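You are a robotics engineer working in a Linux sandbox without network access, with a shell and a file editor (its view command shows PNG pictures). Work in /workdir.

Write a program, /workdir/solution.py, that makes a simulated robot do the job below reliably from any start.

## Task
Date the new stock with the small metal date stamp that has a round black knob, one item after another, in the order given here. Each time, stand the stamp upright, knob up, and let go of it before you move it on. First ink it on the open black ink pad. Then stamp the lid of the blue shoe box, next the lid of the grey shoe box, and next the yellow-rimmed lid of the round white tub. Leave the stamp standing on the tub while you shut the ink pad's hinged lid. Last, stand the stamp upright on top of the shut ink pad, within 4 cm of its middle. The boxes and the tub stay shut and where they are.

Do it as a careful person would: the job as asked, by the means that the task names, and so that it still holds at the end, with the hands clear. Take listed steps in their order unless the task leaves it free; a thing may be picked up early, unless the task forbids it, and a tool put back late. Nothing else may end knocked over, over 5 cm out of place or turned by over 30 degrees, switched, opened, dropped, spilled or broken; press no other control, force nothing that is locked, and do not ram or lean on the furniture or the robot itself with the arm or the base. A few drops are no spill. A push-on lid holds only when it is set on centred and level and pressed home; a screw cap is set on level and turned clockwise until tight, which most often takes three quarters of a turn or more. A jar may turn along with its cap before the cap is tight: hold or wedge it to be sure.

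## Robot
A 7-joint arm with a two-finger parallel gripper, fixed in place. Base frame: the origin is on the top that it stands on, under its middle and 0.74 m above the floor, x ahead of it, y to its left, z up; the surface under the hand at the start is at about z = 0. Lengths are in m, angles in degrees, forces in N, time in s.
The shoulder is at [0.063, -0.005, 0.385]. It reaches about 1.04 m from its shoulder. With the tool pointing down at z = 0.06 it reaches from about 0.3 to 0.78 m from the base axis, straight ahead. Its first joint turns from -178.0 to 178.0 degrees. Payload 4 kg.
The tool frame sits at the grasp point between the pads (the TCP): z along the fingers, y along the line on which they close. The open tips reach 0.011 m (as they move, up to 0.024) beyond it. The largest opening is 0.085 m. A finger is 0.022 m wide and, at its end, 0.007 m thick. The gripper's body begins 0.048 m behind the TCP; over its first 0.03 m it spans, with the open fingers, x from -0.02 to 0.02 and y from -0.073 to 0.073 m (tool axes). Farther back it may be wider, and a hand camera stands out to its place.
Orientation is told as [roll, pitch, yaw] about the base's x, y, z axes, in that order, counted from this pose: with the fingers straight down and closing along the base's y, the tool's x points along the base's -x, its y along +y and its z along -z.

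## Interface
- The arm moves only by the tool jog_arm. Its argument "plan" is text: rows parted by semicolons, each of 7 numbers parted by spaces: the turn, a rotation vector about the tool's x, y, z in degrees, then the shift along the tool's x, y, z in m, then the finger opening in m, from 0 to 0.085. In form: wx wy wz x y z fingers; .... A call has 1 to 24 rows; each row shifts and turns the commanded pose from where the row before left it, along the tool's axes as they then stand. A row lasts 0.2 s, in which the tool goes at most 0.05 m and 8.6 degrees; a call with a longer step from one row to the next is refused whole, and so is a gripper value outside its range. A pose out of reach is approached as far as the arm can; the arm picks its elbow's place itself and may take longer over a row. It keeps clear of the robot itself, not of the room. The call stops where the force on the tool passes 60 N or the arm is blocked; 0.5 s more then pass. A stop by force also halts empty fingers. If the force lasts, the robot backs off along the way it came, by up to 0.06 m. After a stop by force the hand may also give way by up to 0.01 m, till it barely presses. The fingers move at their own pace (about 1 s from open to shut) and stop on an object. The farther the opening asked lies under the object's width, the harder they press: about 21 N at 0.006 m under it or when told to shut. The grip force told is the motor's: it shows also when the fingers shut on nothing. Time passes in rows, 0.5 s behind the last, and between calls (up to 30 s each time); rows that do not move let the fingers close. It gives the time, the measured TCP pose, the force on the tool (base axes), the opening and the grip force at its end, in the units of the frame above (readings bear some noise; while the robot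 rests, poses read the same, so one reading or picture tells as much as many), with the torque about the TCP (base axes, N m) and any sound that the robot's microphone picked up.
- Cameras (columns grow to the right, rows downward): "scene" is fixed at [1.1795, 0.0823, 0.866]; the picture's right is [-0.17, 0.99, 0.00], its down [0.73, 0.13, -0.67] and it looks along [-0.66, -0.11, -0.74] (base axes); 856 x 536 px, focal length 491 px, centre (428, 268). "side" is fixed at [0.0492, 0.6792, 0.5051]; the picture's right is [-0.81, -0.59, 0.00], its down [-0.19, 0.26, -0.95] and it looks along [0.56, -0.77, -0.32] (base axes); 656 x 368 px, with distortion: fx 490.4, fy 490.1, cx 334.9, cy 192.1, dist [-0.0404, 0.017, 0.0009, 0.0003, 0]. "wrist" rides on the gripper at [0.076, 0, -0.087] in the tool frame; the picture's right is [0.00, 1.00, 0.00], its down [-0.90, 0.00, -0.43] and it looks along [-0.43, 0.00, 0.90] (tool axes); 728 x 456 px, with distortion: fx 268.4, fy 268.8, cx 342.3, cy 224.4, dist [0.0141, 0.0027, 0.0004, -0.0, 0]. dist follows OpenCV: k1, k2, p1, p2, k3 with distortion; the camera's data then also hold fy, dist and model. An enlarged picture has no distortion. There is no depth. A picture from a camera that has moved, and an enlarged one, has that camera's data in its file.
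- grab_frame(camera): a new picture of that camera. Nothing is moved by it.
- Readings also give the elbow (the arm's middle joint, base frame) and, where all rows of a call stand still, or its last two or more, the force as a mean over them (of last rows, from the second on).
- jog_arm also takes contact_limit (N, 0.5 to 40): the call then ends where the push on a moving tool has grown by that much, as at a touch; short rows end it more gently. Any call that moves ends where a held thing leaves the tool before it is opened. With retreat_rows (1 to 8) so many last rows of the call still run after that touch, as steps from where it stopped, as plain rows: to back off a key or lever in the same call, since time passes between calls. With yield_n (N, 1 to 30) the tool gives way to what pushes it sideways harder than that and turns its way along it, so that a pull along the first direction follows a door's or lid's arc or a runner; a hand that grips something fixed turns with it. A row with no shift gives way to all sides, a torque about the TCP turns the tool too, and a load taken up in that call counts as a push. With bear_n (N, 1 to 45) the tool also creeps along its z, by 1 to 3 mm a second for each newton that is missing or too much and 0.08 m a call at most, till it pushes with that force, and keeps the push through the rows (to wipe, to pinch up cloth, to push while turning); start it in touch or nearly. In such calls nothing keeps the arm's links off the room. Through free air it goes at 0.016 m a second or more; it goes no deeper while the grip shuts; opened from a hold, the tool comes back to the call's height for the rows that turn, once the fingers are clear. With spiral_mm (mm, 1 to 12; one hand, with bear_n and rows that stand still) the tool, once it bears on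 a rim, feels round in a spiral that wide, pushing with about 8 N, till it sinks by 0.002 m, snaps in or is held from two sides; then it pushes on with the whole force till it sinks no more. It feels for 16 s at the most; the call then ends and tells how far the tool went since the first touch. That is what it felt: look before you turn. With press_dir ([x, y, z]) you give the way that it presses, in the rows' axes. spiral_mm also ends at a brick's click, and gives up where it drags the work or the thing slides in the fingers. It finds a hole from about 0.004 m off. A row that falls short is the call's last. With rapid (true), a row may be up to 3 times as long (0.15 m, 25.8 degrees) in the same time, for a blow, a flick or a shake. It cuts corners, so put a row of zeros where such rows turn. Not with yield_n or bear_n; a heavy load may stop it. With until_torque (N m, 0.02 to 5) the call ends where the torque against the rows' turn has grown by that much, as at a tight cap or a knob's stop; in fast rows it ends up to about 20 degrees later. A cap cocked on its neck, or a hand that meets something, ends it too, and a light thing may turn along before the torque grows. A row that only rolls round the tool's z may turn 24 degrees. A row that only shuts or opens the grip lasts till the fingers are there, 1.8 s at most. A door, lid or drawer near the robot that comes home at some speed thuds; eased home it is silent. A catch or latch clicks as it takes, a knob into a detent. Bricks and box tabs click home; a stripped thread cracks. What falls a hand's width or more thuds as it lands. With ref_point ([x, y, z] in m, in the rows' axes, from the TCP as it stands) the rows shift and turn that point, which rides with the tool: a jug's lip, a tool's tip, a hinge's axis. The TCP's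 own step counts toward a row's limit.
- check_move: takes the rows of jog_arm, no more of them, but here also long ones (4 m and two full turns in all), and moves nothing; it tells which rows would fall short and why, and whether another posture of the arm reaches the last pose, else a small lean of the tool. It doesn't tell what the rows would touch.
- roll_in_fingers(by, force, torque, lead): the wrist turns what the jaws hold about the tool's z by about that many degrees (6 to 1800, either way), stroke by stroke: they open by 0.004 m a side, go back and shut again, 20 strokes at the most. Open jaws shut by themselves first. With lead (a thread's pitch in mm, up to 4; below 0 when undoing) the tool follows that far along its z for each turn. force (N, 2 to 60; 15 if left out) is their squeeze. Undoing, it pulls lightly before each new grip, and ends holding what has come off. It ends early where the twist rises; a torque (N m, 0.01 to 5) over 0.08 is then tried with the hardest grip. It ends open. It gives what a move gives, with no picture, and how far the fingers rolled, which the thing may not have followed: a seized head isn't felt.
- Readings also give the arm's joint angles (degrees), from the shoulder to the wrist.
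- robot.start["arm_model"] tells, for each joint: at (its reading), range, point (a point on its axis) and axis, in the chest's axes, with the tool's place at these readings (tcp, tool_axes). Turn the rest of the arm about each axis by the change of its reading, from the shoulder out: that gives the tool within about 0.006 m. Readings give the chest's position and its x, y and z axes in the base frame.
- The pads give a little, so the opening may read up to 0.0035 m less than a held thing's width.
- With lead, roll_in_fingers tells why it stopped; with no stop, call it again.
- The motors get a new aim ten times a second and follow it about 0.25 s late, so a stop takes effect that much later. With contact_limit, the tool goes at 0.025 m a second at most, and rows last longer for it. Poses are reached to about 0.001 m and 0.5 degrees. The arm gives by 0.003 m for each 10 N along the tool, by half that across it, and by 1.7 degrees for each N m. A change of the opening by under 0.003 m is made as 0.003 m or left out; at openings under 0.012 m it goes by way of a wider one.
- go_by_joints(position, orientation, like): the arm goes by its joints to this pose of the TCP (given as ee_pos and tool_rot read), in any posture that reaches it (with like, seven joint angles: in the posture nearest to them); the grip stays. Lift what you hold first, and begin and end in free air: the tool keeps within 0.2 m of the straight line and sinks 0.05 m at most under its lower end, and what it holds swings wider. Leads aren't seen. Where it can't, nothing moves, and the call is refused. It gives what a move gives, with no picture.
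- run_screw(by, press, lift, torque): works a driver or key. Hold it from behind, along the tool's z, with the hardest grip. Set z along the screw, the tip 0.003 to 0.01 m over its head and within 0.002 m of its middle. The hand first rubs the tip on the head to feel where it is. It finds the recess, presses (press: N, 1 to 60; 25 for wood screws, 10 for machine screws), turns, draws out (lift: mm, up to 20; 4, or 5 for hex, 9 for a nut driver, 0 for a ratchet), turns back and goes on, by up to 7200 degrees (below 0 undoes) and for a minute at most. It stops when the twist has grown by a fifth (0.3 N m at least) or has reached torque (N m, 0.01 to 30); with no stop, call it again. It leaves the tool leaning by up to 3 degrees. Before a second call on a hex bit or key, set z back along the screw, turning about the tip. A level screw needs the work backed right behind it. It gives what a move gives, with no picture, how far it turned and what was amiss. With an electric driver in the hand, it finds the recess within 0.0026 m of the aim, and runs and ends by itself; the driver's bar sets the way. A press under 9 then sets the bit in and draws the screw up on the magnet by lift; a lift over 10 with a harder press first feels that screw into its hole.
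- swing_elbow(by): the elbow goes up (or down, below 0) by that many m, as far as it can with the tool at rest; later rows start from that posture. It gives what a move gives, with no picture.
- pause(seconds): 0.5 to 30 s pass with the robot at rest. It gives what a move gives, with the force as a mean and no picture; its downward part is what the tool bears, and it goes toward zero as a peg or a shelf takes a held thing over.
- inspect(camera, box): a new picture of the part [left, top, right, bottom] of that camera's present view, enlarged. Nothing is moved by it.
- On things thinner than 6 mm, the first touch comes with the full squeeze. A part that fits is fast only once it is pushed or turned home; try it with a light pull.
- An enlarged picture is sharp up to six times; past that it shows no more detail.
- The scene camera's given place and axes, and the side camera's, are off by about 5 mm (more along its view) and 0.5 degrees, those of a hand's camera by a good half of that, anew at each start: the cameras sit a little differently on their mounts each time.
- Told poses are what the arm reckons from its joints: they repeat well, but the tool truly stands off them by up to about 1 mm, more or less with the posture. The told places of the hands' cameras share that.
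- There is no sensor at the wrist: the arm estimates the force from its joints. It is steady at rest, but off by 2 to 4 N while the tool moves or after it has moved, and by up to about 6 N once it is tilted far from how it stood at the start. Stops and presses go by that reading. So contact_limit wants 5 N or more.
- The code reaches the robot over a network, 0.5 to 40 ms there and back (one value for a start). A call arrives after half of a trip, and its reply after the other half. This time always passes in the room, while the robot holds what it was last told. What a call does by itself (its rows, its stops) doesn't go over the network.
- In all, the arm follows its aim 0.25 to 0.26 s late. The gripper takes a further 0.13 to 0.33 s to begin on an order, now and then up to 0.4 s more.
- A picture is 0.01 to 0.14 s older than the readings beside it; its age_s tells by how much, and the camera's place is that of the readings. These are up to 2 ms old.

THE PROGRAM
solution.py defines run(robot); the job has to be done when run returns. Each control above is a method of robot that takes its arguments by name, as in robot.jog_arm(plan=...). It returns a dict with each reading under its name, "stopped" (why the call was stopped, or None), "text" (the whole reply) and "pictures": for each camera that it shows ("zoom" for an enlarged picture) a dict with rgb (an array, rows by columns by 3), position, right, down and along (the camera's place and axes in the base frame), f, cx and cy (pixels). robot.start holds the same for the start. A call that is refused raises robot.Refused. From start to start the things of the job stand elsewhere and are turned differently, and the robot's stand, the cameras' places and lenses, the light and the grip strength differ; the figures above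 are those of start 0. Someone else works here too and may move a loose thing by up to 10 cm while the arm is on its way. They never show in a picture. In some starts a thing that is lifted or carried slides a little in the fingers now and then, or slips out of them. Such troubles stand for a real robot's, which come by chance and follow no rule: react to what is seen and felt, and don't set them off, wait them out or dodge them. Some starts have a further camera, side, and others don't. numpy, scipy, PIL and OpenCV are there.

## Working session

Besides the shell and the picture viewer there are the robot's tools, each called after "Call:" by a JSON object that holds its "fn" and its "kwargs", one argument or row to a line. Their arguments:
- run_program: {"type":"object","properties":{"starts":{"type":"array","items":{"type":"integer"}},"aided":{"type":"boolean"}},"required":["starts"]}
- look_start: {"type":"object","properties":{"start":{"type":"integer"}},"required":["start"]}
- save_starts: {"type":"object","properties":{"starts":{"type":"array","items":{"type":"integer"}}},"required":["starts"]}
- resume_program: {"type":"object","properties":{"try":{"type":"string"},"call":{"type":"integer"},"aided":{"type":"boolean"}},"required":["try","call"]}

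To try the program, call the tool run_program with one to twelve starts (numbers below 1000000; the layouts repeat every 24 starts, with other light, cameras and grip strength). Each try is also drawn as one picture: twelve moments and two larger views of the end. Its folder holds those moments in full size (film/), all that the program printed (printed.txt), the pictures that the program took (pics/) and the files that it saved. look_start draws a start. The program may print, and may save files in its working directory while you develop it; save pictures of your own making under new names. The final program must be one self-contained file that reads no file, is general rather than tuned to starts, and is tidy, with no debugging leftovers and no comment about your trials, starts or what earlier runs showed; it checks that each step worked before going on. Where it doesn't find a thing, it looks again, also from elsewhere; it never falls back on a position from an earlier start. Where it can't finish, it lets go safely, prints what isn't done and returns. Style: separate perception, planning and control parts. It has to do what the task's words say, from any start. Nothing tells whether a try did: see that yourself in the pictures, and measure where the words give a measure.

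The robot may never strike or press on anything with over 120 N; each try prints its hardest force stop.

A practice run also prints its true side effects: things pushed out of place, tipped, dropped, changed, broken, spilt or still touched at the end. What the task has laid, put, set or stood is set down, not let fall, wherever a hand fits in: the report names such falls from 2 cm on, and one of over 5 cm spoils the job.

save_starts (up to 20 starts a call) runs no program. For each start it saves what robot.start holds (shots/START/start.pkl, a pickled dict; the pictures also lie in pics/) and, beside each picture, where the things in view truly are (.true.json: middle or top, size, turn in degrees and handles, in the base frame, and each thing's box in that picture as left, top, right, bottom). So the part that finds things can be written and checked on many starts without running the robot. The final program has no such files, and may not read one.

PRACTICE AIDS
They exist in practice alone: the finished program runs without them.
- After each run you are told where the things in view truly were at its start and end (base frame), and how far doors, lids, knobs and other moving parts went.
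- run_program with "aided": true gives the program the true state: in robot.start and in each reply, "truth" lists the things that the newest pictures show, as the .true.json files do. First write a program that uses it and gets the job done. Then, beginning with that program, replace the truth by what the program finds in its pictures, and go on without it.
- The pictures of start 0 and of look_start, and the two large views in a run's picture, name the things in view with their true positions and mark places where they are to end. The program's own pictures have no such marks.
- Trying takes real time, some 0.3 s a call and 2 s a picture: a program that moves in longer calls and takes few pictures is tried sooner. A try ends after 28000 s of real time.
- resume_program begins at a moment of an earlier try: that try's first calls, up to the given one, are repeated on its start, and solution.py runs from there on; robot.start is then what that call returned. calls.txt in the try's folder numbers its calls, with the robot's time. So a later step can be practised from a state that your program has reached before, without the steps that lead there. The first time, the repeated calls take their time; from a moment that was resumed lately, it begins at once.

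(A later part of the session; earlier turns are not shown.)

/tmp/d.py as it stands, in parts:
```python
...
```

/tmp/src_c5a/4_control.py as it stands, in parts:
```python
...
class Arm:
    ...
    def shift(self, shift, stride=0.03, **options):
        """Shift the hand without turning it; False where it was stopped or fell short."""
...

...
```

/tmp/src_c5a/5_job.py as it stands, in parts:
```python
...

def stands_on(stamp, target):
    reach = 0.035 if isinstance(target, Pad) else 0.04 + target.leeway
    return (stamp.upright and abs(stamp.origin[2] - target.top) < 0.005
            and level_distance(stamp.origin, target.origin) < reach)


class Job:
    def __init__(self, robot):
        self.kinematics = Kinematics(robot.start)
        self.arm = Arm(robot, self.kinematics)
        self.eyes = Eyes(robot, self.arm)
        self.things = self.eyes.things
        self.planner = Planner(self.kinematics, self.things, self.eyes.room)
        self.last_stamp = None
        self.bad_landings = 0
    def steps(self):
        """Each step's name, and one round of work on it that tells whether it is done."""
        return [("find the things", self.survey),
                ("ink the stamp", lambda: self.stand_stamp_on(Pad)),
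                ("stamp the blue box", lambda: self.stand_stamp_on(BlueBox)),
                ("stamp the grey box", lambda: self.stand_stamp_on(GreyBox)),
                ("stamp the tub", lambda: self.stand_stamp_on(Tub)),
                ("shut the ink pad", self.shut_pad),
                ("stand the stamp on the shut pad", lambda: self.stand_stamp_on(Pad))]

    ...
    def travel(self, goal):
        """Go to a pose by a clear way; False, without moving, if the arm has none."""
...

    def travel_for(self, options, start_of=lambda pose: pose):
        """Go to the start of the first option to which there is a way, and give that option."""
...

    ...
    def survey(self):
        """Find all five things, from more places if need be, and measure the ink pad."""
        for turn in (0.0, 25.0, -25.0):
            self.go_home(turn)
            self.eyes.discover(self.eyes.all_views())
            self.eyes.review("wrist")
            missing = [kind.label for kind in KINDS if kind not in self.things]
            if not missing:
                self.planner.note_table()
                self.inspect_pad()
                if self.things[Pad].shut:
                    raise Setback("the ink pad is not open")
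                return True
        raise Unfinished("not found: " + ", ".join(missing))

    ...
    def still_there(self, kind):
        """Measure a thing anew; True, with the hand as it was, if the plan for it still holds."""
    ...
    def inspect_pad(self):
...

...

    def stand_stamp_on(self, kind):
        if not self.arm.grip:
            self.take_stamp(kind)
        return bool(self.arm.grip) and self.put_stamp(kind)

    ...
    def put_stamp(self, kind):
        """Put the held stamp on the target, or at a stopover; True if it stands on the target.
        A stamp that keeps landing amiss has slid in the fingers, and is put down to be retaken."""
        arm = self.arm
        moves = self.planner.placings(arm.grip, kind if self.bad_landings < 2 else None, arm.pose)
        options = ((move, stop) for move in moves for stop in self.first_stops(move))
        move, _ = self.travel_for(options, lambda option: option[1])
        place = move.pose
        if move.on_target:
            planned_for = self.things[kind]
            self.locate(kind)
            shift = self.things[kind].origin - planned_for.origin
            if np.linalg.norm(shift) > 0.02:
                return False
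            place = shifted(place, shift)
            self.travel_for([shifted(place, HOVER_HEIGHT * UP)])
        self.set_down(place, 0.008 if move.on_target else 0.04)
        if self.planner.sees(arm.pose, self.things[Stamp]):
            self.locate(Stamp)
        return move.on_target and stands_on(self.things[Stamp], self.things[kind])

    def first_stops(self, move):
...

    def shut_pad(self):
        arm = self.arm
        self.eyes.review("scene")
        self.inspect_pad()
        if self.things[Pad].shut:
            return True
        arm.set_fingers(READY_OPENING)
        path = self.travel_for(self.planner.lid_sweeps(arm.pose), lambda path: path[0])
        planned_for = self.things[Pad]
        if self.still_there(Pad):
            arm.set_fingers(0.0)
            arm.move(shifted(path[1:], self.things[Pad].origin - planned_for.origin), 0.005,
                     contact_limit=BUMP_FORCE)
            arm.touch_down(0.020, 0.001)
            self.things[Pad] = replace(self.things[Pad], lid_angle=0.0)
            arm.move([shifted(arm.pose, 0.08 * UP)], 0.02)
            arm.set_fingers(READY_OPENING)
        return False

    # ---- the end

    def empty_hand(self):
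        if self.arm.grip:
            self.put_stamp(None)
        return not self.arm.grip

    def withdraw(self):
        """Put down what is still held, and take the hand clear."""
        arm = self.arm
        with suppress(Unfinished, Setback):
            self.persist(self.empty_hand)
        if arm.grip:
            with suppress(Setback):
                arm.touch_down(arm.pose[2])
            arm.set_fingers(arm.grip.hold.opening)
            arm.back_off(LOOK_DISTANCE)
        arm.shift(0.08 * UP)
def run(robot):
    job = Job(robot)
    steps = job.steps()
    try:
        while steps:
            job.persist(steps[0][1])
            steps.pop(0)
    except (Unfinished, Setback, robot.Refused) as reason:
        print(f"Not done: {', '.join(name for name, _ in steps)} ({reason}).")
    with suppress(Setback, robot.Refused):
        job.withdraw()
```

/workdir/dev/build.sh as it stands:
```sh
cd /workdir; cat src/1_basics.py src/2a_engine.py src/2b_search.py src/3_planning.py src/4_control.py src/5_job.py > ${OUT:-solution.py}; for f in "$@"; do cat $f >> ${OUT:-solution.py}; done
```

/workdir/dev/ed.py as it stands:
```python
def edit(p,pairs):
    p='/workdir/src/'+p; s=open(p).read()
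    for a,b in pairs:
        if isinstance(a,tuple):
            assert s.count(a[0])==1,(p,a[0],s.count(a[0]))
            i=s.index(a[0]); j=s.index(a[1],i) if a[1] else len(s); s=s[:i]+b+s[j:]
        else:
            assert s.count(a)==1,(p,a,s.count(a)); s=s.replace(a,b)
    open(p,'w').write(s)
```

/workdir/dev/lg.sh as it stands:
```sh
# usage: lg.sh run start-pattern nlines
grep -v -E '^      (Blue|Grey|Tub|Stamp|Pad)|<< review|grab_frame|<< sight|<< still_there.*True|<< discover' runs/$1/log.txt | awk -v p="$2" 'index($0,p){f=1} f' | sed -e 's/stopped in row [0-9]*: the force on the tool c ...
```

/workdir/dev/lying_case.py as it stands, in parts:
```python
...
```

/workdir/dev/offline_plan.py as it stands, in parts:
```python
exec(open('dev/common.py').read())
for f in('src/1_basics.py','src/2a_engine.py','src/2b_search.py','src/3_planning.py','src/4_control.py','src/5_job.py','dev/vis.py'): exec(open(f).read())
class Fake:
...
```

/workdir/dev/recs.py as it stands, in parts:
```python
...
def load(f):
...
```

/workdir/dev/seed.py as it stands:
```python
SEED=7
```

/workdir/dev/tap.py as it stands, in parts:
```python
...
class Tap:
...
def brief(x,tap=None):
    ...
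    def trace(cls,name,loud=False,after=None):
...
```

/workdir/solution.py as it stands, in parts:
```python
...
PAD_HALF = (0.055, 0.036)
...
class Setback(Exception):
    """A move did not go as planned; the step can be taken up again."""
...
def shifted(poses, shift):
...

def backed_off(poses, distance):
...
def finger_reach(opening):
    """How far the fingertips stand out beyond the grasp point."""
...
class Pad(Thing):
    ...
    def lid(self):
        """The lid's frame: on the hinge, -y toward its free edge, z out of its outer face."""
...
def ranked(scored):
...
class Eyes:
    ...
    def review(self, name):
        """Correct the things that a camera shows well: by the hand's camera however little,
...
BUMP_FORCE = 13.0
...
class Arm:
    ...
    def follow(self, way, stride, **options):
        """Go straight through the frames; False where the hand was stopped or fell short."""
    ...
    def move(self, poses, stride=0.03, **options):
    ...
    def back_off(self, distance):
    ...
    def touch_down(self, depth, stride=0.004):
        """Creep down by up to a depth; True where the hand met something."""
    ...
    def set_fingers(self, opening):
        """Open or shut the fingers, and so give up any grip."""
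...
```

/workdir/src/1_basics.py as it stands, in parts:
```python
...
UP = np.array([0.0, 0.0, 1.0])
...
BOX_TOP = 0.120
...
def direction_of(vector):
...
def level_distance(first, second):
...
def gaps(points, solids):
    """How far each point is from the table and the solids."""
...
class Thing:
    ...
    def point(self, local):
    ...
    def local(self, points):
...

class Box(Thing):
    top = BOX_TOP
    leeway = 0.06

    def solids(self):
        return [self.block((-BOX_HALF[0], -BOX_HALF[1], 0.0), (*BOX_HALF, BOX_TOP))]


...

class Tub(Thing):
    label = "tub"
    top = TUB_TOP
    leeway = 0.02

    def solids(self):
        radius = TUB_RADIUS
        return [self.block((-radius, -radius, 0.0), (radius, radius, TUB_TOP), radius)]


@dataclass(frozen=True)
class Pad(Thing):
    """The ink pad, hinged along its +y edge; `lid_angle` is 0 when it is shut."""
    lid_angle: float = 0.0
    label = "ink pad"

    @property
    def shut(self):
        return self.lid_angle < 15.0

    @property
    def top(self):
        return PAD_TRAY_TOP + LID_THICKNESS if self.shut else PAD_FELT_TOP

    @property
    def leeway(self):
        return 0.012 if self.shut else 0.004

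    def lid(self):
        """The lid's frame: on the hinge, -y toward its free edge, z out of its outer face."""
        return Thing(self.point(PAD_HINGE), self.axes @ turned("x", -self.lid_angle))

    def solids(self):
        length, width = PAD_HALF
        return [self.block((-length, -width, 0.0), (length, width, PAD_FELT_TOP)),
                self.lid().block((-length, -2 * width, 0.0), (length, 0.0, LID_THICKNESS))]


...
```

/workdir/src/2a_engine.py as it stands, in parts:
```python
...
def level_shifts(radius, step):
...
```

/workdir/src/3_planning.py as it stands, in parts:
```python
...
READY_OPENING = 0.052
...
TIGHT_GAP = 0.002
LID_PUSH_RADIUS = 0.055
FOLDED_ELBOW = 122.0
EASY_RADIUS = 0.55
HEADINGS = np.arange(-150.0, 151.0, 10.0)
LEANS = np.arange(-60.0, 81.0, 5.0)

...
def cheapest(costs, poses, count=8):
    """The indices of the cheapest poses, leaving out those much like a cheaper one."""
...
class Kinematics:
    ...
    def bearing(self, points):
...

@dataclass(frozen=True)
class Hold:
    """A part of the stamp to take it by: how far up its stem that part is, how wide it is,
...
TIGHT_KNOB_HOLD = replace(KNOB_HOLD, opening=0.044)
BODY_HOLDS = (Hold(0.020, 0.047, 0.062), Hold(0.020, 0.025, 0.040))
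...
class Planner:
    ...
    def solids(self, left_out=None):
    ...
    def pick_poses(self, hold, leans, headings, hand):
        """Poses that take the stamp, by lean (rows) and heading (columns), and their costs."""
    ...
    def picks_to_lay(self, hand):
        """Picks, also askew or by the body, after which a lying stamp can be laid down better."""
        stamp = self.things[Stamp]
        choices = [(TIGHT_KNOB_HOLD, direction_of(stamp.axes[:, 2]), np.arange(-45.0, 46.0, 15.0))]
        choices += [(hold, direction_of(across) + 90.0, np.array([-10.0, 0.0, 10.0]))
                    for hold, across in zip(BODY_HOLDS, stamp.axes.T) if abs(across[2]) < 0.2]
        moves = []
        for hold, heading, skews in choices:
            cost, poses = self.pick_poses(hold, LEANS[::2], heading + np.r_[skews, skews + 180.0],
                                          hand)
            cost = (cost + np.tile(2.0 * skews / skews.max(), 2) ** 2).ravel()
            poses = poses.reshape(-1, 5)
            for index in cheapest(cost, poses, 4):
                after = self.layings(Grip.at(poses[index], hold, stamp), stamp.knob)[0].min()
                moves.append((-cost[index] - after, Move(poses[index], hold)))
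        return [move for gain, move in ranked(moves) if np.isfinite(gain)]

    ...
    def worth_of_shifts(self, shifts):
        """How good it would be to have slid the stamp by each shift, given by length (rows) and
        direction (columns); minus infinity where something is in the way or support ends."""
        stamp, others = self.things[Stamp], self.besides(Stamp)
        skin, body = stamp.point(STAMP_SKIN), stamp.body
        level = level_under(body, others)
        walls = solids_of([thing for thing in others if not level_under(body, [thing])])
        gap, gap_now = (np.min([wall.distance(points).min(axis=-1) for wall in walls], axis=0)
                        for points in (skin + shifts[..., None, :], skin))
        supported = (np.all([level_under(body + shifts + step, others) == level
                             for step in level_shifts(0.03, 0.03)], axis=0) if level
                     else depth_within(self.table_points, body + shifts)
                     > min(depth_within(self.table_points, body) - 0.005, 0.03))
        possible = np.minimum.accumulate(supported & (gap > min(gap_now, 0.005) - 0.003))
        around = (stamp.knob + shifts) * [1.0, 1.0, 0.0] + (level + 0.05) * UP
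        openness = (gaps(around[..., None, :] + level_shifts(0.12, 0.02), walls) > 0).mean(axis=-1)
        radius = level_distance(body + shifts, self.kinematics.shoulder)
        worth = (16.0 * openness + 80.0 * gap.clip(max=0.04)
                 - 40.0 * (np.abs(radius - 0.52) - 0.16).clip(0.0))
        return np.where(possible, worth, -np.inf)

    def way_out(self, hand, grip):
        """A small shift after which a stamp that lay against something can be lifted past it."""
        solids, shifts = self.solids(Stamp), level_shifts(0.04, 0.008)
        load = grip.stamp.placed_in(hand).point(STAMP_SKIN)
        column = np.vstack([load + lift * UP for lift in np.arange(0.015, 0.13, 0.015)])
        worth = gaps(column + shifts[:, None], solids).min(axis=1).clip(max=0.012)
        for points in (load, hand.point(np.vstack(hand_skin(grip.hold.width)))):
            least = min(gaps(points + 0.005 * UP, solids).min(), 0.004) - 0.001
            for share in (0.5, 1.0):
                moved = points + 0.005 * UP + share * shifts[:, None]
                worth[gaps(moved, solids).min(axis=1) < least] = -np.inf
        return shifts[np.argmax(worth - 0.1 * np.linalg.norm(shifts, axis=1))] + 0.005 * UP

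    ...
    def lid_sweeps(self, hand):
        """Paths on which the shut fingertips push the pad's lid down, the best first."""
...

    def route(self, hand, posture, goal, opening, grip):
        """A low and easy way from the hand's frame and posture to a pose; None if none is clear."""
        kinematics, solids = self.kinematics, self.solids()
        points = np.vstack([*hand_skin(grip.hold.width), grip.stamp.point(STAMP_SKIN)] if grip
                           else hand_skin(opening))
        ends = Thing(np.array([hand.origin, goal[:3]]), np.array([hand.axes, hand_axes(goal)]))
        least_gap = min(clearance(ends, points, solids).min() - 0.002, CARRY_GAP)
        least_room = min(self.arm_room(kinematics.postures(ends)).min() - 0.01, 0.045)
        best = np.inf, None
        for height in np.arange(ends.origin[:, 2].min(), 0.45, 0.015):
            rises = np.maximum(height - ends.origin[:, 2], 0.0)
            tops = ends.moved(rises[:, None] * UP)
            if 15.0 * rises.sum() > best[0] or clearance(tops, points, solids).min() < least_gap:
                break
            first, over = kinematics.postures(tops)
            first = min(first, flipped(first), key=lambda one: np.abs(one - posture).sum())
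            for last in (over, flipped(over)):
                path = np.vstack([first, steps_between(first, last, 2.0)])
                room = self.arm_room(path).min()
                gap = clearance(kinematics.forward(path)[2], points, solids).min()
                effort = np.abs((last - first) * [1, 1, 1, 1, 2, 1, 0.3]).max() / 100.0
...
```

```bash
cd /workdir; cat > /tmp/e1.py <<'EOF'
exec(open('/workdir/dev/ed.py').read())
edit('3_planning.py',[
('''@dataclass(frozen=True)
class Move:''','''def ways_to_hold(stamp):
    """For each hold that the stamp offers as it lies: the hand's headings, and their costs."""
    ways = [(TIGHT_KNOB_HOLD, direction_of(stamp.axes[:, 2]), np.arange(-45.0, 46.0, 15.0))]
    ways += [(hold, direction_of(across) + 90.0, np.array([-10.0, 0.0, 10.0]))
             for hold, across in zip(BODY_HOLDS, stamp.axes.T) if abs(across[2]) < 0.2]
    return [(hold, heading + np.r_[skews, skews + 180.0], np.tile(2 * skews / skews.max(), 2) ** 2)
            for hold, heading, skews in ways]


@dataclass(frozen=True)
class Move:'''),
(('''        choices = [(TIGHT_KNOB_HOLD, direction_of''','''            for index in cheapest(cost, poses, 4)'''),'''        moves = []
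        for hold, headings, skew_cost in ways_to_hold(stamp):
            cost, poses = self.pick_poses(hold, LEANS[::2], headings, hand)
            cost, poses = (cost + skew_cost).ravel(), poses.reshape(-1, 5)
'''),
(('''        around = (stamp.knob + shifts)''','''    def way_out'''),'''        shifts = shifts[possible]
        around = (stamp.knob + shifts) * [1.0, 1.0, 0.0] + (level + 0.05) * UP
        openness = (gaps(around[:, None] + level_shifts(0.12, 0.02), walls) > 0).mean(axis=1)
        radius = level_distance(body + shifts, self.kinematics.shoulder)
        worth = np.full(gap.shape, -np.inf)
        worth[possible] = (10.0 * openness + 60.0 * gap[possible].clip(max=0.04)
                           - 0.4 * self.taking_cost(shifts).clip(max=25.0)
                           - 40.0 * (np.abs(radius - 0.52) - 0.16).clip(0.0))
        return worth

    def taking_cost(self, shifts):
        """About what it would cost to take the stamp once it is slid by each shift."""
        stamp, costs = self.things[Stamp], []
        for hold, headings, skew_cost in ways_to_hold(stamp):
            poses = self.around(stamp.point(hold.height * UP) + 0.013 * UP, [0.0, 30.0], headings)
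            poses = poses + np.pad(shifts, ((0, 0), (0, 2)))[:, None, None]
            cost = self.cost(poses.reshape(-1, 5), hold.opening, self.solids(Stamp))
            costs.append((cost.reshape(poses.shape[:-1]) + skew_cost).min(axis=(1, 2)))
        return np.min(costs, axis=0)

'''),
])
EOF
python /tmp/e1.py; sed -i '/^for n in (0,3/,$d' /tmp/d.py; OMP_NUM_THREADS=1 python /tmp/d.py;  OMP_NUM_THREADS=1 python dev/lying_case.py 3:11 6:5 7:4 9:0 9:1 9:2 13:0 14:11 15:8 17:4 18:10 19:2 2:1 5:1 16:0
```

```text
144.0
 push22 B10 lay L45 ok
 push16 push4 L0 ok
3 11  push10 B0 lay L40 ok
6 5  push8 L20 lay L-10 ok
7 4  push8 B-10 lay L45 ok
9 0  push10 L-30 lay L-10 ok
9 1  NOPICK
9 2  NOPICK
13 0  push10 L-10 lay L50 ok
14 11  push12 L-10 lay L-10 ok
15 8  push6 B0 lay L-10 ok
17 4  push20 L-10 ok
18 10  push6 B0 lay L-25 ok
19 2  push16 L-10 ok
2 1  L20 lay L30 ok
5 1  push4 push4 push4 push4 push4 push4 push4 LOOP
16 0  push4 push4 push4 push4 push4 push4 push4 LOOP
```

```bash
cd /workdir; python - <<'EOF'
import json
for t in json.load(open('shots/6/pics/000_scene.true.json'))['things']:
    if 'pad' in t['name']: print(t)
EOF
grep -n "tlid 180" runs/013_start6/log.txt | head -2; tail -3 runs/013_start6/calls.txt; cat dev/recs.py | head -40
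```

```text
{'name': 'ink pad', 'centre': [0.52, 0.215, 0.007], 'size': [0.11, 0.072, 0.013], 'yaw': 164.0, 'tilt': 0, 'foot_top_z': [0.0, 0.013], 'box': [456, 398, 550, 459]}
{'name': 'ink pad lid', 'centre': [0.505, 0.162, 0.04], 'moves': 'turns', 'axis': [0.96, -0.27, 0.0], 'pivot': [0.51, 0.18, 0.008], 'now': 110.1, 'shut_open': [0.0, 180.0], 'box': [448, 350, 527, 417]}
642:      Pad([0.518, 0.209, 0.0] yaw 165 lid 113 ERR [-1, -1] tyaw 160.0 tlid 180.0) 0.4s
673:      Pad([0.518, 0.209, 0.0] yaw 165 lid 113 ERR [-1, -1] tyaw 160.0 tlid 180.0)
521 972.9 s jog_arm
522 972.9 s inspect
523 975.4 s jog_arm
import glob,pickle,cv2,numpy as np
def load(f):
    d=pickle.load(open(f,'rb'))
    for p in d['pictures'].values(): p['rgb']=cv2.imdecode(p['rgb'],1)
    return d
def recs(pattern,tags=None):
    for f in sorted(glob.glob(f'runs/{pattern}/rec*.pkl')):
        d=pickle.load(open(f,'rb'))
        if tags is None or any(d['tag'].startswith(t) for t in tags):
            for p in d['pictures'].values(): p['rgb']=cv2.imdecode(p['rgb'],1)
            d['file']=f; yield d
def label(d,k=None):
    im=(d['pictures'][k] if k else list(d['pictures'].values())[0])['rgb'][:,:,::-1].copy()
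    cv2.putText(im,d['file'][9:-4].replace('/rec',':')+' '+d['tag'],(8,28),0,0.9,(0,255,255),2); return im
```

```bash
cd /workdir; cat > /tmp/e1.py <<'EOF'
exec(open('/workdir/dev/ed.py').read())
edit('3_planning.py',[
('LID_PUSH_RADIUS = 0.055\n','LID_PUSH_RADIUS = 0.055\nLID_FAR_BACK = 128.0\nLID_RAISED = 115.0\nRIM_OPENING = 0.020\n'),
('''    def route(self, hand''','''    def lid_lifts(self):
        """Paths on which the fingers pinch a side rim of a lid that lies far back, and raise it."""
        pad = self.things[Pad]
        angles = np.linspace(pad.lid_angle, LID_RAISED, 10)
        lids = [replace(pad, lid_angle=angle).lid() for angle in angles]
        paths = []
        for side, flip, slant in itertools.product((-1, 1), (0, 180), range(-30, 31, 10)):
            grip = [side * (PAD_HALF[0] - 0.001), -0.05, 0.005 - 0.00018 * abs(slant)]
            rims = np.array([lid.point(grip) for lid in lids])
            heading = self.around(rims[0], [0.0], direction_of(pad.axes[:, 1]) + flip)[0, 0, 3]
            leans = np.cos(np.radians(flip)) * (180.0 - angles - slant)
            arc = backed_off(np.column_stack([rims, 0 * leans + heading, leans]), finger_reach(0.0))
            path = np.vstack([backed_off(arc[0], 0.09), backed_off(arc[0], 0.02), arc])
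            cost = self.cost(path, RIM_OPENING, self.solids(Pad), 0.004).max()
            paths.append((-cost - (slant / 12.0) ** 2, path))
        return [path for gain, path in ranked(paths) if np.isfinite(gain)]

    def route(self, hand'''),
])
edit('5_job.py',[
(('    def shut_pad(self):','    # ---- the end'),'''    def shut_pad(self):
        arm = self.arm
        self.eyes.review("scene")
        self.inspect_pad()
        pad = self.things[Pad]
        if pad.shut:
            return True
        far_back = pad.lid_angle > LID_FAR_BACK
        arm.set_fingers(READY_OPENING)
        paths = self.planner.lid_lifts() if far_back else self.planner.lid_sweeps(arm.pose)
        path = self.travel_for(paths, lambda path: path[0])
        if self.still_there(Pad):
            work = self.raise_lid if far_back else self.lower_lid
            work(shifted(path[1:], self.things[Pad].origin - pad.origin))
            arm.set_fingers(READY_OPENING)
        return False

    def raise_lid(self, path):
        arm = self.arm
        arm.set_fingers(RIM_OPENING)
        arm.move(path[:2], 0.005, contact_limit=BUMP_FORCE)
        arm.set_fingers(0.0)
        arm.follow(map(frame_of, path[2:]), 0.005, contact_limit=BUMP_FORCE)
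        arm.set_fingers(RIM_OPENING)
        self.things[Pad] = replace(self.things[Pad], lid_angle=LID_RAISED)
        arm.back_off(0.06)

    def lower_lid(self, path):
        arm = self.arm
        arm.set_fingers(0.0)
        arm.move(path, 0.005, contact_limit=BUMP_FORCE)
        arm.touch_down(0.020, 0.001)
        self.things[Pad] = replace(self.things[Pad], lid_angle=0.0)
        arm.move([shifted(arm.pose, 0.08 * UP)], 0.02)

'''),
('''                ("ink the stamp", lambda: self.stand_stamp_on(Pad)),
''','''                ("ink the stamp", self.ink_stamp),
'''),
('''                if self.things[Pad].shut:
                    raise Setback("the ink pad is not open")
''',''),
('''    def stand_stamp_on(self, kind):''','''    def ink_stamp(self):
        if self.things[Pad].shut:
            self.inspect_pad()
            raise Setback("the ink pad is not open")
        return self.stand_stamp_on(Pad) and not self.things[Pad].shut

    def stand_stamp_on(self, kind):'''),
('    except (Unfinished, Setback, robot.Refused) as reason:','    except Exception as reason:'),
])
EOF
python /tmp/e1.py
cat > dev/flat.py <<'EOF'

def _steps(self):
    arm=self.arm
    def flatten():
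        pad=self.things[Pad]; b=self.kinematics.bearing(pad.origin); full=int(abs(pad.origin[0])*1e4)%3>0
        for L in (0,15,30,45):
          for h in (b,b+40,b-40,b+80,b-80):
            P=lambda y,z:backed_off(np.r_[pad.point([0,y,z]),h,L],.024)
            way=np.array([P(0.0,.12),P(0.0,.05),P(.085,.05),P(.085,.012 if full else .03)])
            if np.isfinite(self.planner.cost(way,0.,self.planner.solids(Pad))).all() and self.travel(way[0]): break
          else: continue
          break
        arm.set_fingers(0.); arm.follow(map(frame_of,way[1:]),.005,contact_limit=10); arm.shift(.1*UP); arm.set_fingers(READY_OPENING)
        return True
    return [('survey',self.survey),('flat',flatten),('shut',self.shut_pad)]
Job.steps=_steps
ROUNDS_PER_STEP=7
def extra_traces(trace,tap):
    f=Job.inspect_pad
    def ip(self):
        f(self); print('   pad',brief(self.things[Pad],tap),'call',tap.n)
    Job.inspect_pad=ip
    trace(Job,'raise_lid',True); trace(Job,'lower_lid',True)
EOF
bash dev/build.sh dev/tap.py dev/flat.py; python -m py_compile solution.py && echo ok
```

```text
ok
```

Call:
{"fn": "run_program", "kwargs": {
  "starts": [6,9,3,0],
  "aided": true
}}

```text
start 6: the program ran to its end; ended at 95 s after 51 calls; force stops 0; side effects: none; picture: runs/014_start6/film.png
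truly, at the start (base frame, m): date stamp middle [0.326, 0.24, 0.041], turned -114.0 degrees; ink pad middle [0.52, 0.215, 0.007], turned 164.0 degrees; box lid middle [0.82, -0.047, 0.102], turned 180.0 degrees; box lid middle [0.4, -0.047, 0.102], turned 180.0 degrees; lid middle [0.673, 0.187, 0.106], turned 69.0 degrees; ink pad lid middle [0.505, 0.162, 0.04], turned to 110.1 degrees (shut 0.0, open 180.0)
truly, at the end (base frame, m): date stamp middle [0.326, 0.24, 0.041], turned -114.0 degrees; ink pad middle [0.519, 0.211, 0.007], turned 164.0 degrees; box lid middle [0.82, -0.047, 0.102], turned 180.0 degrees; box lid middle [0.4, -0.047, 0.102], turned 180.0 degrees; lid middle [0.673, 0.187, 0.106], turned 69.0 degrees; ink pad lid middle [0.519, 0.211, 0.014], turned to -0.0 degrees (shut 0.0, open 180.0); soda crystals tub middle [0.673, 0.187, 0.054], turned 69.0 degrees; shoe box middle [0.4, -0.047, 0.058], turned 180.0 degrees
truly, parts that move: ink pad lid turns from 0 (shut) to 180 (open) degrees: 110.1 at the start, -0 to 164.1 on the way, -0 at the end
   pad Pad([0.52, 0.212, 0.0] yaw 164 lid 106 ERR [0, -3] tyaw 164.0 tlid 110.1) call 10
MOVED 30.1 ink pad [0.52, 0.215, 0.007] [0.519, 0.211, 0.007] 164.0 164.0
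   pad Pad([0.52, 0.211, 0.0] yaw 164 lid 166 ERR [1, 0] tyaw 164.0 tlid 153.5) call 20
   pad Pad([0.52, 0.212, 0.0] yaw 164 lid 114 ERR [1, 1] tyaw 164.0 tlid 113.9) call 35
   pad Pad([0.52, 0.212, 0.0] yaw -16 lid 0 ERR [1, 1] tyaw 164.0 tlid -0.0) call 50
calls 51 pics 18 clock 95.0 cpu 13 {'take_stamp': 0, 'put_stamp': 0, 'push': 0, 'find': 0, 'shut_pad': 3, 'go_home': 1}

start 9: the program ran to its end; ended at 108 s after 58 calls; force stops 0; side effects: none; picture: runs/014_start9/film.png
truly, at the start (base frame, m): date stamp middle [0.356, 0.154, 0.041], turned 137.0 degrees; ink pad middle [0.645, 0.058, 0.007], turned -102.0 degrees; box lid middle [0.82, -0.128, 0.102], turned 180.0 degrees; box lid middle [0.4, -0.128, 0.102], turned 180.0 degrees; lid middle [0.862, 0.121, 0.106], turned 81.0 degrees; ink pad lid middle [0.698, 0.046, 0.04], turned to 110.1 degrees (shut 0.0, open 180.0); shoe box middle [0.4, -0.128, 0.058], turned 180.0 degrees
truly, at the end (base frame, m): date stamp middle [0.356, 0.154, 0.041], turned 137.0 degrees; ink pad middle [0.649, 0.055, 0.007], turned -102.0 degrees; box lid middle [0.82, -0.128, 0.102], turned 180.0 degrees; box lid middle [0.4, -0.128, 0.102], turned 180.0 degrees; lid middle [0.862, 0.121, 0.106], turned 81.0 degrees; ink pad lid middle [0.649, 0.055, 0.014], turned to -0.0 degrees (shut 0.0, open 180.0); shoe box middle [0.4, -0.128, 0.058], turned 180.0 degrees; soda crystals tub middle [0.862, 0.121, 0.054], turned 81.0 degrees; shoe box middle [0.82, -0.128, 0.058], turned 180.0 degrees
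truly, parts that move: ink pad lid turns from 0 (shut) to 180 (open) degrees: 110.1 at the start, -0 to 168.8 on the way, -0 at the end
   pad Pad([0.652, 0.056, 0.0] yaw -102 lid 104 ERR [7, -2] tyaw -102.0 tlid 110.1) call 11
MOVED 35.7 ink pad [0.645, 0.058, 0.007] [0.649, 0.057, 0.007] -102.0 -103.0
   pad Pad([0.652, 0.056, 0.0] yaw -102 lid 169 ERR [3, -1] tyaw -103.0 tlid 156.7) call 25
   pad Pad([0.65, 0.054, 0.0] yaw -102 lid 114 ERR [1, -1] tyaw -102.0 tlid 115.0) call 41
   pad Pad([0.651, 0.054, 0.0] yaw -102 lid 0 ERR [2, -1] tyaw -102.0 tlid -0.0) call 57
calls 58 pics 18 clock 108.5 cpu 13 {'take_stamp': 0, 'put_stamp': 0, 'push': 0, 'find': 0, 'shut_pad': 3, 'go_home': 1}

start 3: the program ran to its end; ended at 104 s after 52 calls; force stops 0; side effects: none; picture: runs/014_start3/film.png
truly, at the start (base frame, m): date stamp middle [0.344, 0.186, 0.041], turned 44.0 degrees; ink pad middle [0.454, -0.007, 0.007], turned -152.0 degrees; box lid middle [0.77, -0.271, 0.102], turned 180.0 degrees; box lid middle [0.35, -0.271, 0.102], turned 180.0 degrees; lid middle [0.874, 0.107, 0.106], turned -64.0 degrees; ink pad lid middle [0.479, -0.055, 0.04], turned to 110.1 degrees (shut 0.0, open 180.0); shoe box middle [0.35, -0.271, 0.058], turned 180.0 degrees; trail shoe middle [-0.019, -0.338, 0.278], turned -89.0 degrees; green-striped trainer middle [-0.018, -0.33, 0.447], turned -90.0 degrees; mesh trainer middle [-0.029, -0.338, 0.101], turned -89.0 degrees; knit trainer middle [-0.029, -0.345, 0.623], turned -88.0 degrees
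truly, at the end (base frame, m): date stamp middle [0.344, 0.186, 0.041], turned 44.0 degrees; ink pad middle [0.457, -0.01, 0.007], turned -154.0 degrees; box lid middle [0.77, -0.271, 0.102], turned 180.0 degrees; box lid middle [0.35, -0.271, 0.102], turned 180.0 degrees; lid middle [0.874, 0.107, 0.106], turned -64.0 degrees; ink pad lid middle [0.457, -0.01, 0.014], turned to -0.0 degrees (shut 0.0, open 180.0); shoe box middle [0.35, -0.271, 0.058], turned 180.0 degrees
truly, parts that move: ink pad lid turns from 0 (shut) to 180 (open) degrees: 110.1 at the start, -0 to 156.4 on the way, -0 at the end
   pad Pad([0.461, -0.013, 0.0] yaw -153 lid 105 ERR [7, -6] tyaw -152.0 tlid 110.1) call 10
MOVED 30.4 ink pad [0.454, -0.007, 0.007] [0.456, -0.011, 0.007] -152.0 -153.0
   pad Pad([0.462, -0.014, 0.0] yaw -153 lid 154 ERR [6, -3] tyaw -153.0 tlid 156.3) call 20
   pad Pad([0.464, -0.015, 0.0] yaw -154 lid 114 ERR [7, -5] tyaw -154.0 tlid 117.9) call 37
   pad Pad([0.462, -0.011, 0.0] yaw -154 lid 0 ERR [5, -1] tyaw -154.0 tlid -0.0) call 51
calls 52 pics 18 clock 104.0 cpu 14 {'take_stamp': 0, 'put_stamp': 0, 'push': 0, 'find': 0, 'shut_pad': 3, 'go_home': 1}

start 0: the program ran to its end; ended at 99 s after 57 calls; force stops 0; side effects: none; picture: runs/014_start0/film.png
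truly, at the start (base frame, m): date stamp middle [0.336, -0.033, 0.041], turned 72.0 degrees; ink pad middle [0.565, 0.048, 0.007], turned -113.0 degrees; box lid middle [0.82, -0.303, 0.102], turned 180.0 degrees; box lid middle [0.4, -0.303, 0.102], turned 180.0 degrees; lid middle [0.792, 0.167, 0.106], turned 119.0 degrees; ink pad lid middle [0.615, 0.027, 0.04], turned to 110.1 degrees (shut 0.0, open 180.0)
truly, at the end (base frame, m): date stamp middle [0.336, -0.033, 0.041], turned 72.0 degrees; ink pad middle [0.559, -0.002, 0.007], turned -102.0 degrees; box lid middle [0.82, -0.303, 0.102], turned 180.0 degrees; box lid middle [0.4, -0.303, 0.102], turned 180.0 degrees; lid middle [0.792, 0.167, 0.106], turned 119.0 degrees; ink pad lid middle [0.559, -0.002, 0.014], turned to -0.0 degrees (shut 0.0, open 180.0); soda crystals tub middle [0.792, 0.167, 0.054], turned 119.0 degrees; shoe box middle [0.4, -0.303, 0.058], turned 180.0 degrees
truly, parts that move: ink pad lid turns from 0 (shut) to 180 (open) degrees: 110.1 at the start, -0 to 176.4 on the way, -0 at the end
   pad Pad([0.57, 0.046, 0.0] yaw -112 lid 105 ERR [5, -2] tyaw -113.0 tlid 110.1) call 10
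MOVED 26.6 ink pad [0.565, 0.048, 0.007] [0.556, -0.002, 0.007] -113.0 -100.0
MOVED 31.1 ink pad [0.556, -0.002, 0.007] [0.559, -0.002, 0.007] -100.0 -102.0
   pad Pad([0.559, -0.002, 0.0] yaw -102 lid 177 ERR [0, 0] tyaw -102.0 tlid 169.8) call 24
   pad Pad([0.558, -0.002, 0.0] yaw -101 lid 117 ERR [-1, 0] tyaw -102.0 tlid 116.1) call 42
   pad Pad([0.558, -0.002, 0.0] yaw 79 lid 0 ERR [-1, 0] tyaw -102.0 tlid -0.0) call 56
calls 57 pics 20 clock 99.3 cpu 14 {'take_stamp': 0, 'put_stamp': 0, 'push': 0, 'find': 0, 'shut_pad': 3, 'go_home': 1}
```

```bash
cd /workdir; W=200 bash dev/lg.sh 014_start0 '   10 ' 24
```

```text
   10 inspect {'camera': 'wrist','box': [215,47,466,299]}
<< measure_lid() -> None Pad([0.57,0.046,0.0] yaw -112 lid 105 ERR [5,-2] tyaw -113.0 tlid 110.1) 0.4s
<< inspect_pad -> None  0.9s
   11 go_ 20.0 [0.5702,0.0457,0.1432] [0.2,-0.1,-174.9] 0.0851 [6,45,1,92,-1,43,1] [1,1,2]  
   12 jog 21.9 [0.5702,0.0457,0.1438] [0.2,-0.1,-174.9] 0.0 [6,45,1,92,-1,43,1] [0,2,1]  
MOVED 26.6 ink pad [0.565,0.048,0.007] [0.556,-0.002,0.007] -113.0 -100.0
   13 jog 26.6 [0.5974,0.0344,0.0734] [-0.3,-0.1,-174.9] 0.0 [4,55,0,87,-1,39,2] [-1,-2,0]  
MOVED 31.1 ink pad [0.556,-0.002,0.007] [0.559,-0.002,0.007] -100.0 -102.0
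   14 jog 31.1 [0.6483,0.0133,0.0363] [0.2,0.4,-174.9] 0.0 [2,63,0,75,0,42,4] [1,0,0]  
   15 jog 32.6 [0.6487,0.0133,0.1373] [0.2,0.5,-174.8] 0.0 [2,53,0,74,0,52,4] [1,1,2]  
   16 jog 34.1 [0.6487,0.0133,0.1364] [0.2,0.3,-174.8] 0.0525 [2,53,0,74,0,52,4] [0,0,2]  
>> shut_pad()
>> inspect_pad()
   18 jog 35.8 [0.6487,0.0135,0.151] [0.2,0.3,-174.8] 0.0525 [2,52,0,74,0,54,4] [0,0,-1]  
   19 go_ 37.3 [0.598,0.03,0.1684] [0.2,5.3,-174.9] 0.0525 [3,42,0,92,0,41,2] [0,2,1]  
   20 go_ 38.8 [0.534,0.0426,0.1833] [-0.2,10.1,-175.0] 0.0525 [5,33,0,109,0,28,0] [1,0,1]  
<< travel_for(array(4,5)) -> [0.534,0.042,0.183,5.139,10.0]  0.0s
   21 inspect {'camera': 'wrist','box': [212,44,474,306]}
<< measure(Pad([0.57,0.046,0.0] yaw -112 lid 105)) -> [0.332,Pad([0.56,-0.002,0.0] yaw -102 lid 106 ERR [1,0] tyaw -102.0 tlid 169.8)]  0.8s
<< candidates(Pad([0.57,0.046,0.0] yaw -112 lid 105),[..]) -> [[0.283,Pad([0.561,-0.003,0.0] yaw -102 lid 106 ERR [2,-1] tyaw -102.0 tlid 169.8)]]  0.2s
   23 inspect {'camera': 'wrist','box': [261,58,520,318]}
<< measure(Pad([0.561,-0.003,0.0] yaw -102 lid 106)) -> [0.844,Pad([0.559,-0.002,0.0] yaw -102 lid 177 ERR [0,0] tyaw -102.0 tlid 169.8)]  0.9s
   24 inspect {'camera': 'wrist','box': [264,64,512,312]}
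<< measure_lid() -> None Pad([0.559,-0.002,0.0] yaw -102 lid 177 ERR [0,0] tyaw -102.0 tlid 169.8) 0.4s
```

```bash
cd /workdir; cat > /tmp/e1.py <<'EOF'
exec(open('/workdir/dev/ed.py').read())
edit('1_basics.py',[
('''    top = BOX_TOP
    leeway = 0.06
''','''    top = BOX_TOP
    leeway = 0.06
    face = (0.135, 0.080)
'''),
('''    leeway = 0.02
''','''    leeway = 0.02
    face = (0.040, 0.040)
'''),
('''    label = "ink pad"
''','''    label = "ink pad"
    face = (0.032, 0.024)
'''),
('''class Box(Thing):
''','''class Target(Thing):
    """A thing to stand the stamp on. `top` is its height, `leeway` how far from its middle the
    stamp may be aimed, and `face` the half axes of the oval in which it has to stand."""

    def bears(self, stamp):
        foot = self.local(stamp.origin)
        return (stamp.upright and abs(foot[2] - self.top) < 0.005
                and np.linalg.norm(foot[:2] / self.face) < 1.0)


class Box(Target):
'''),
('class Tub(Thing):','class Tub(Target):'),('class Pad(Thing):','class Pad(Target):'),
])
edit('5_job.py',[
(('def stands_on(','class Job:'),''),
('''        return move.on_target and stands_on(self.things[Stamp], self.things[kind])
''','''        self.eyes.review("wrist")
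        return move.on_target and self.things[kind].bears(self.things[Stamp])
'''),
])
EOF
python /tmp/e1.py; bash dev/build.sh dev/tap.py dev/seed.py dev/drop.py; python -m py_compile solution.py && echo ok
```

```text
ok
```

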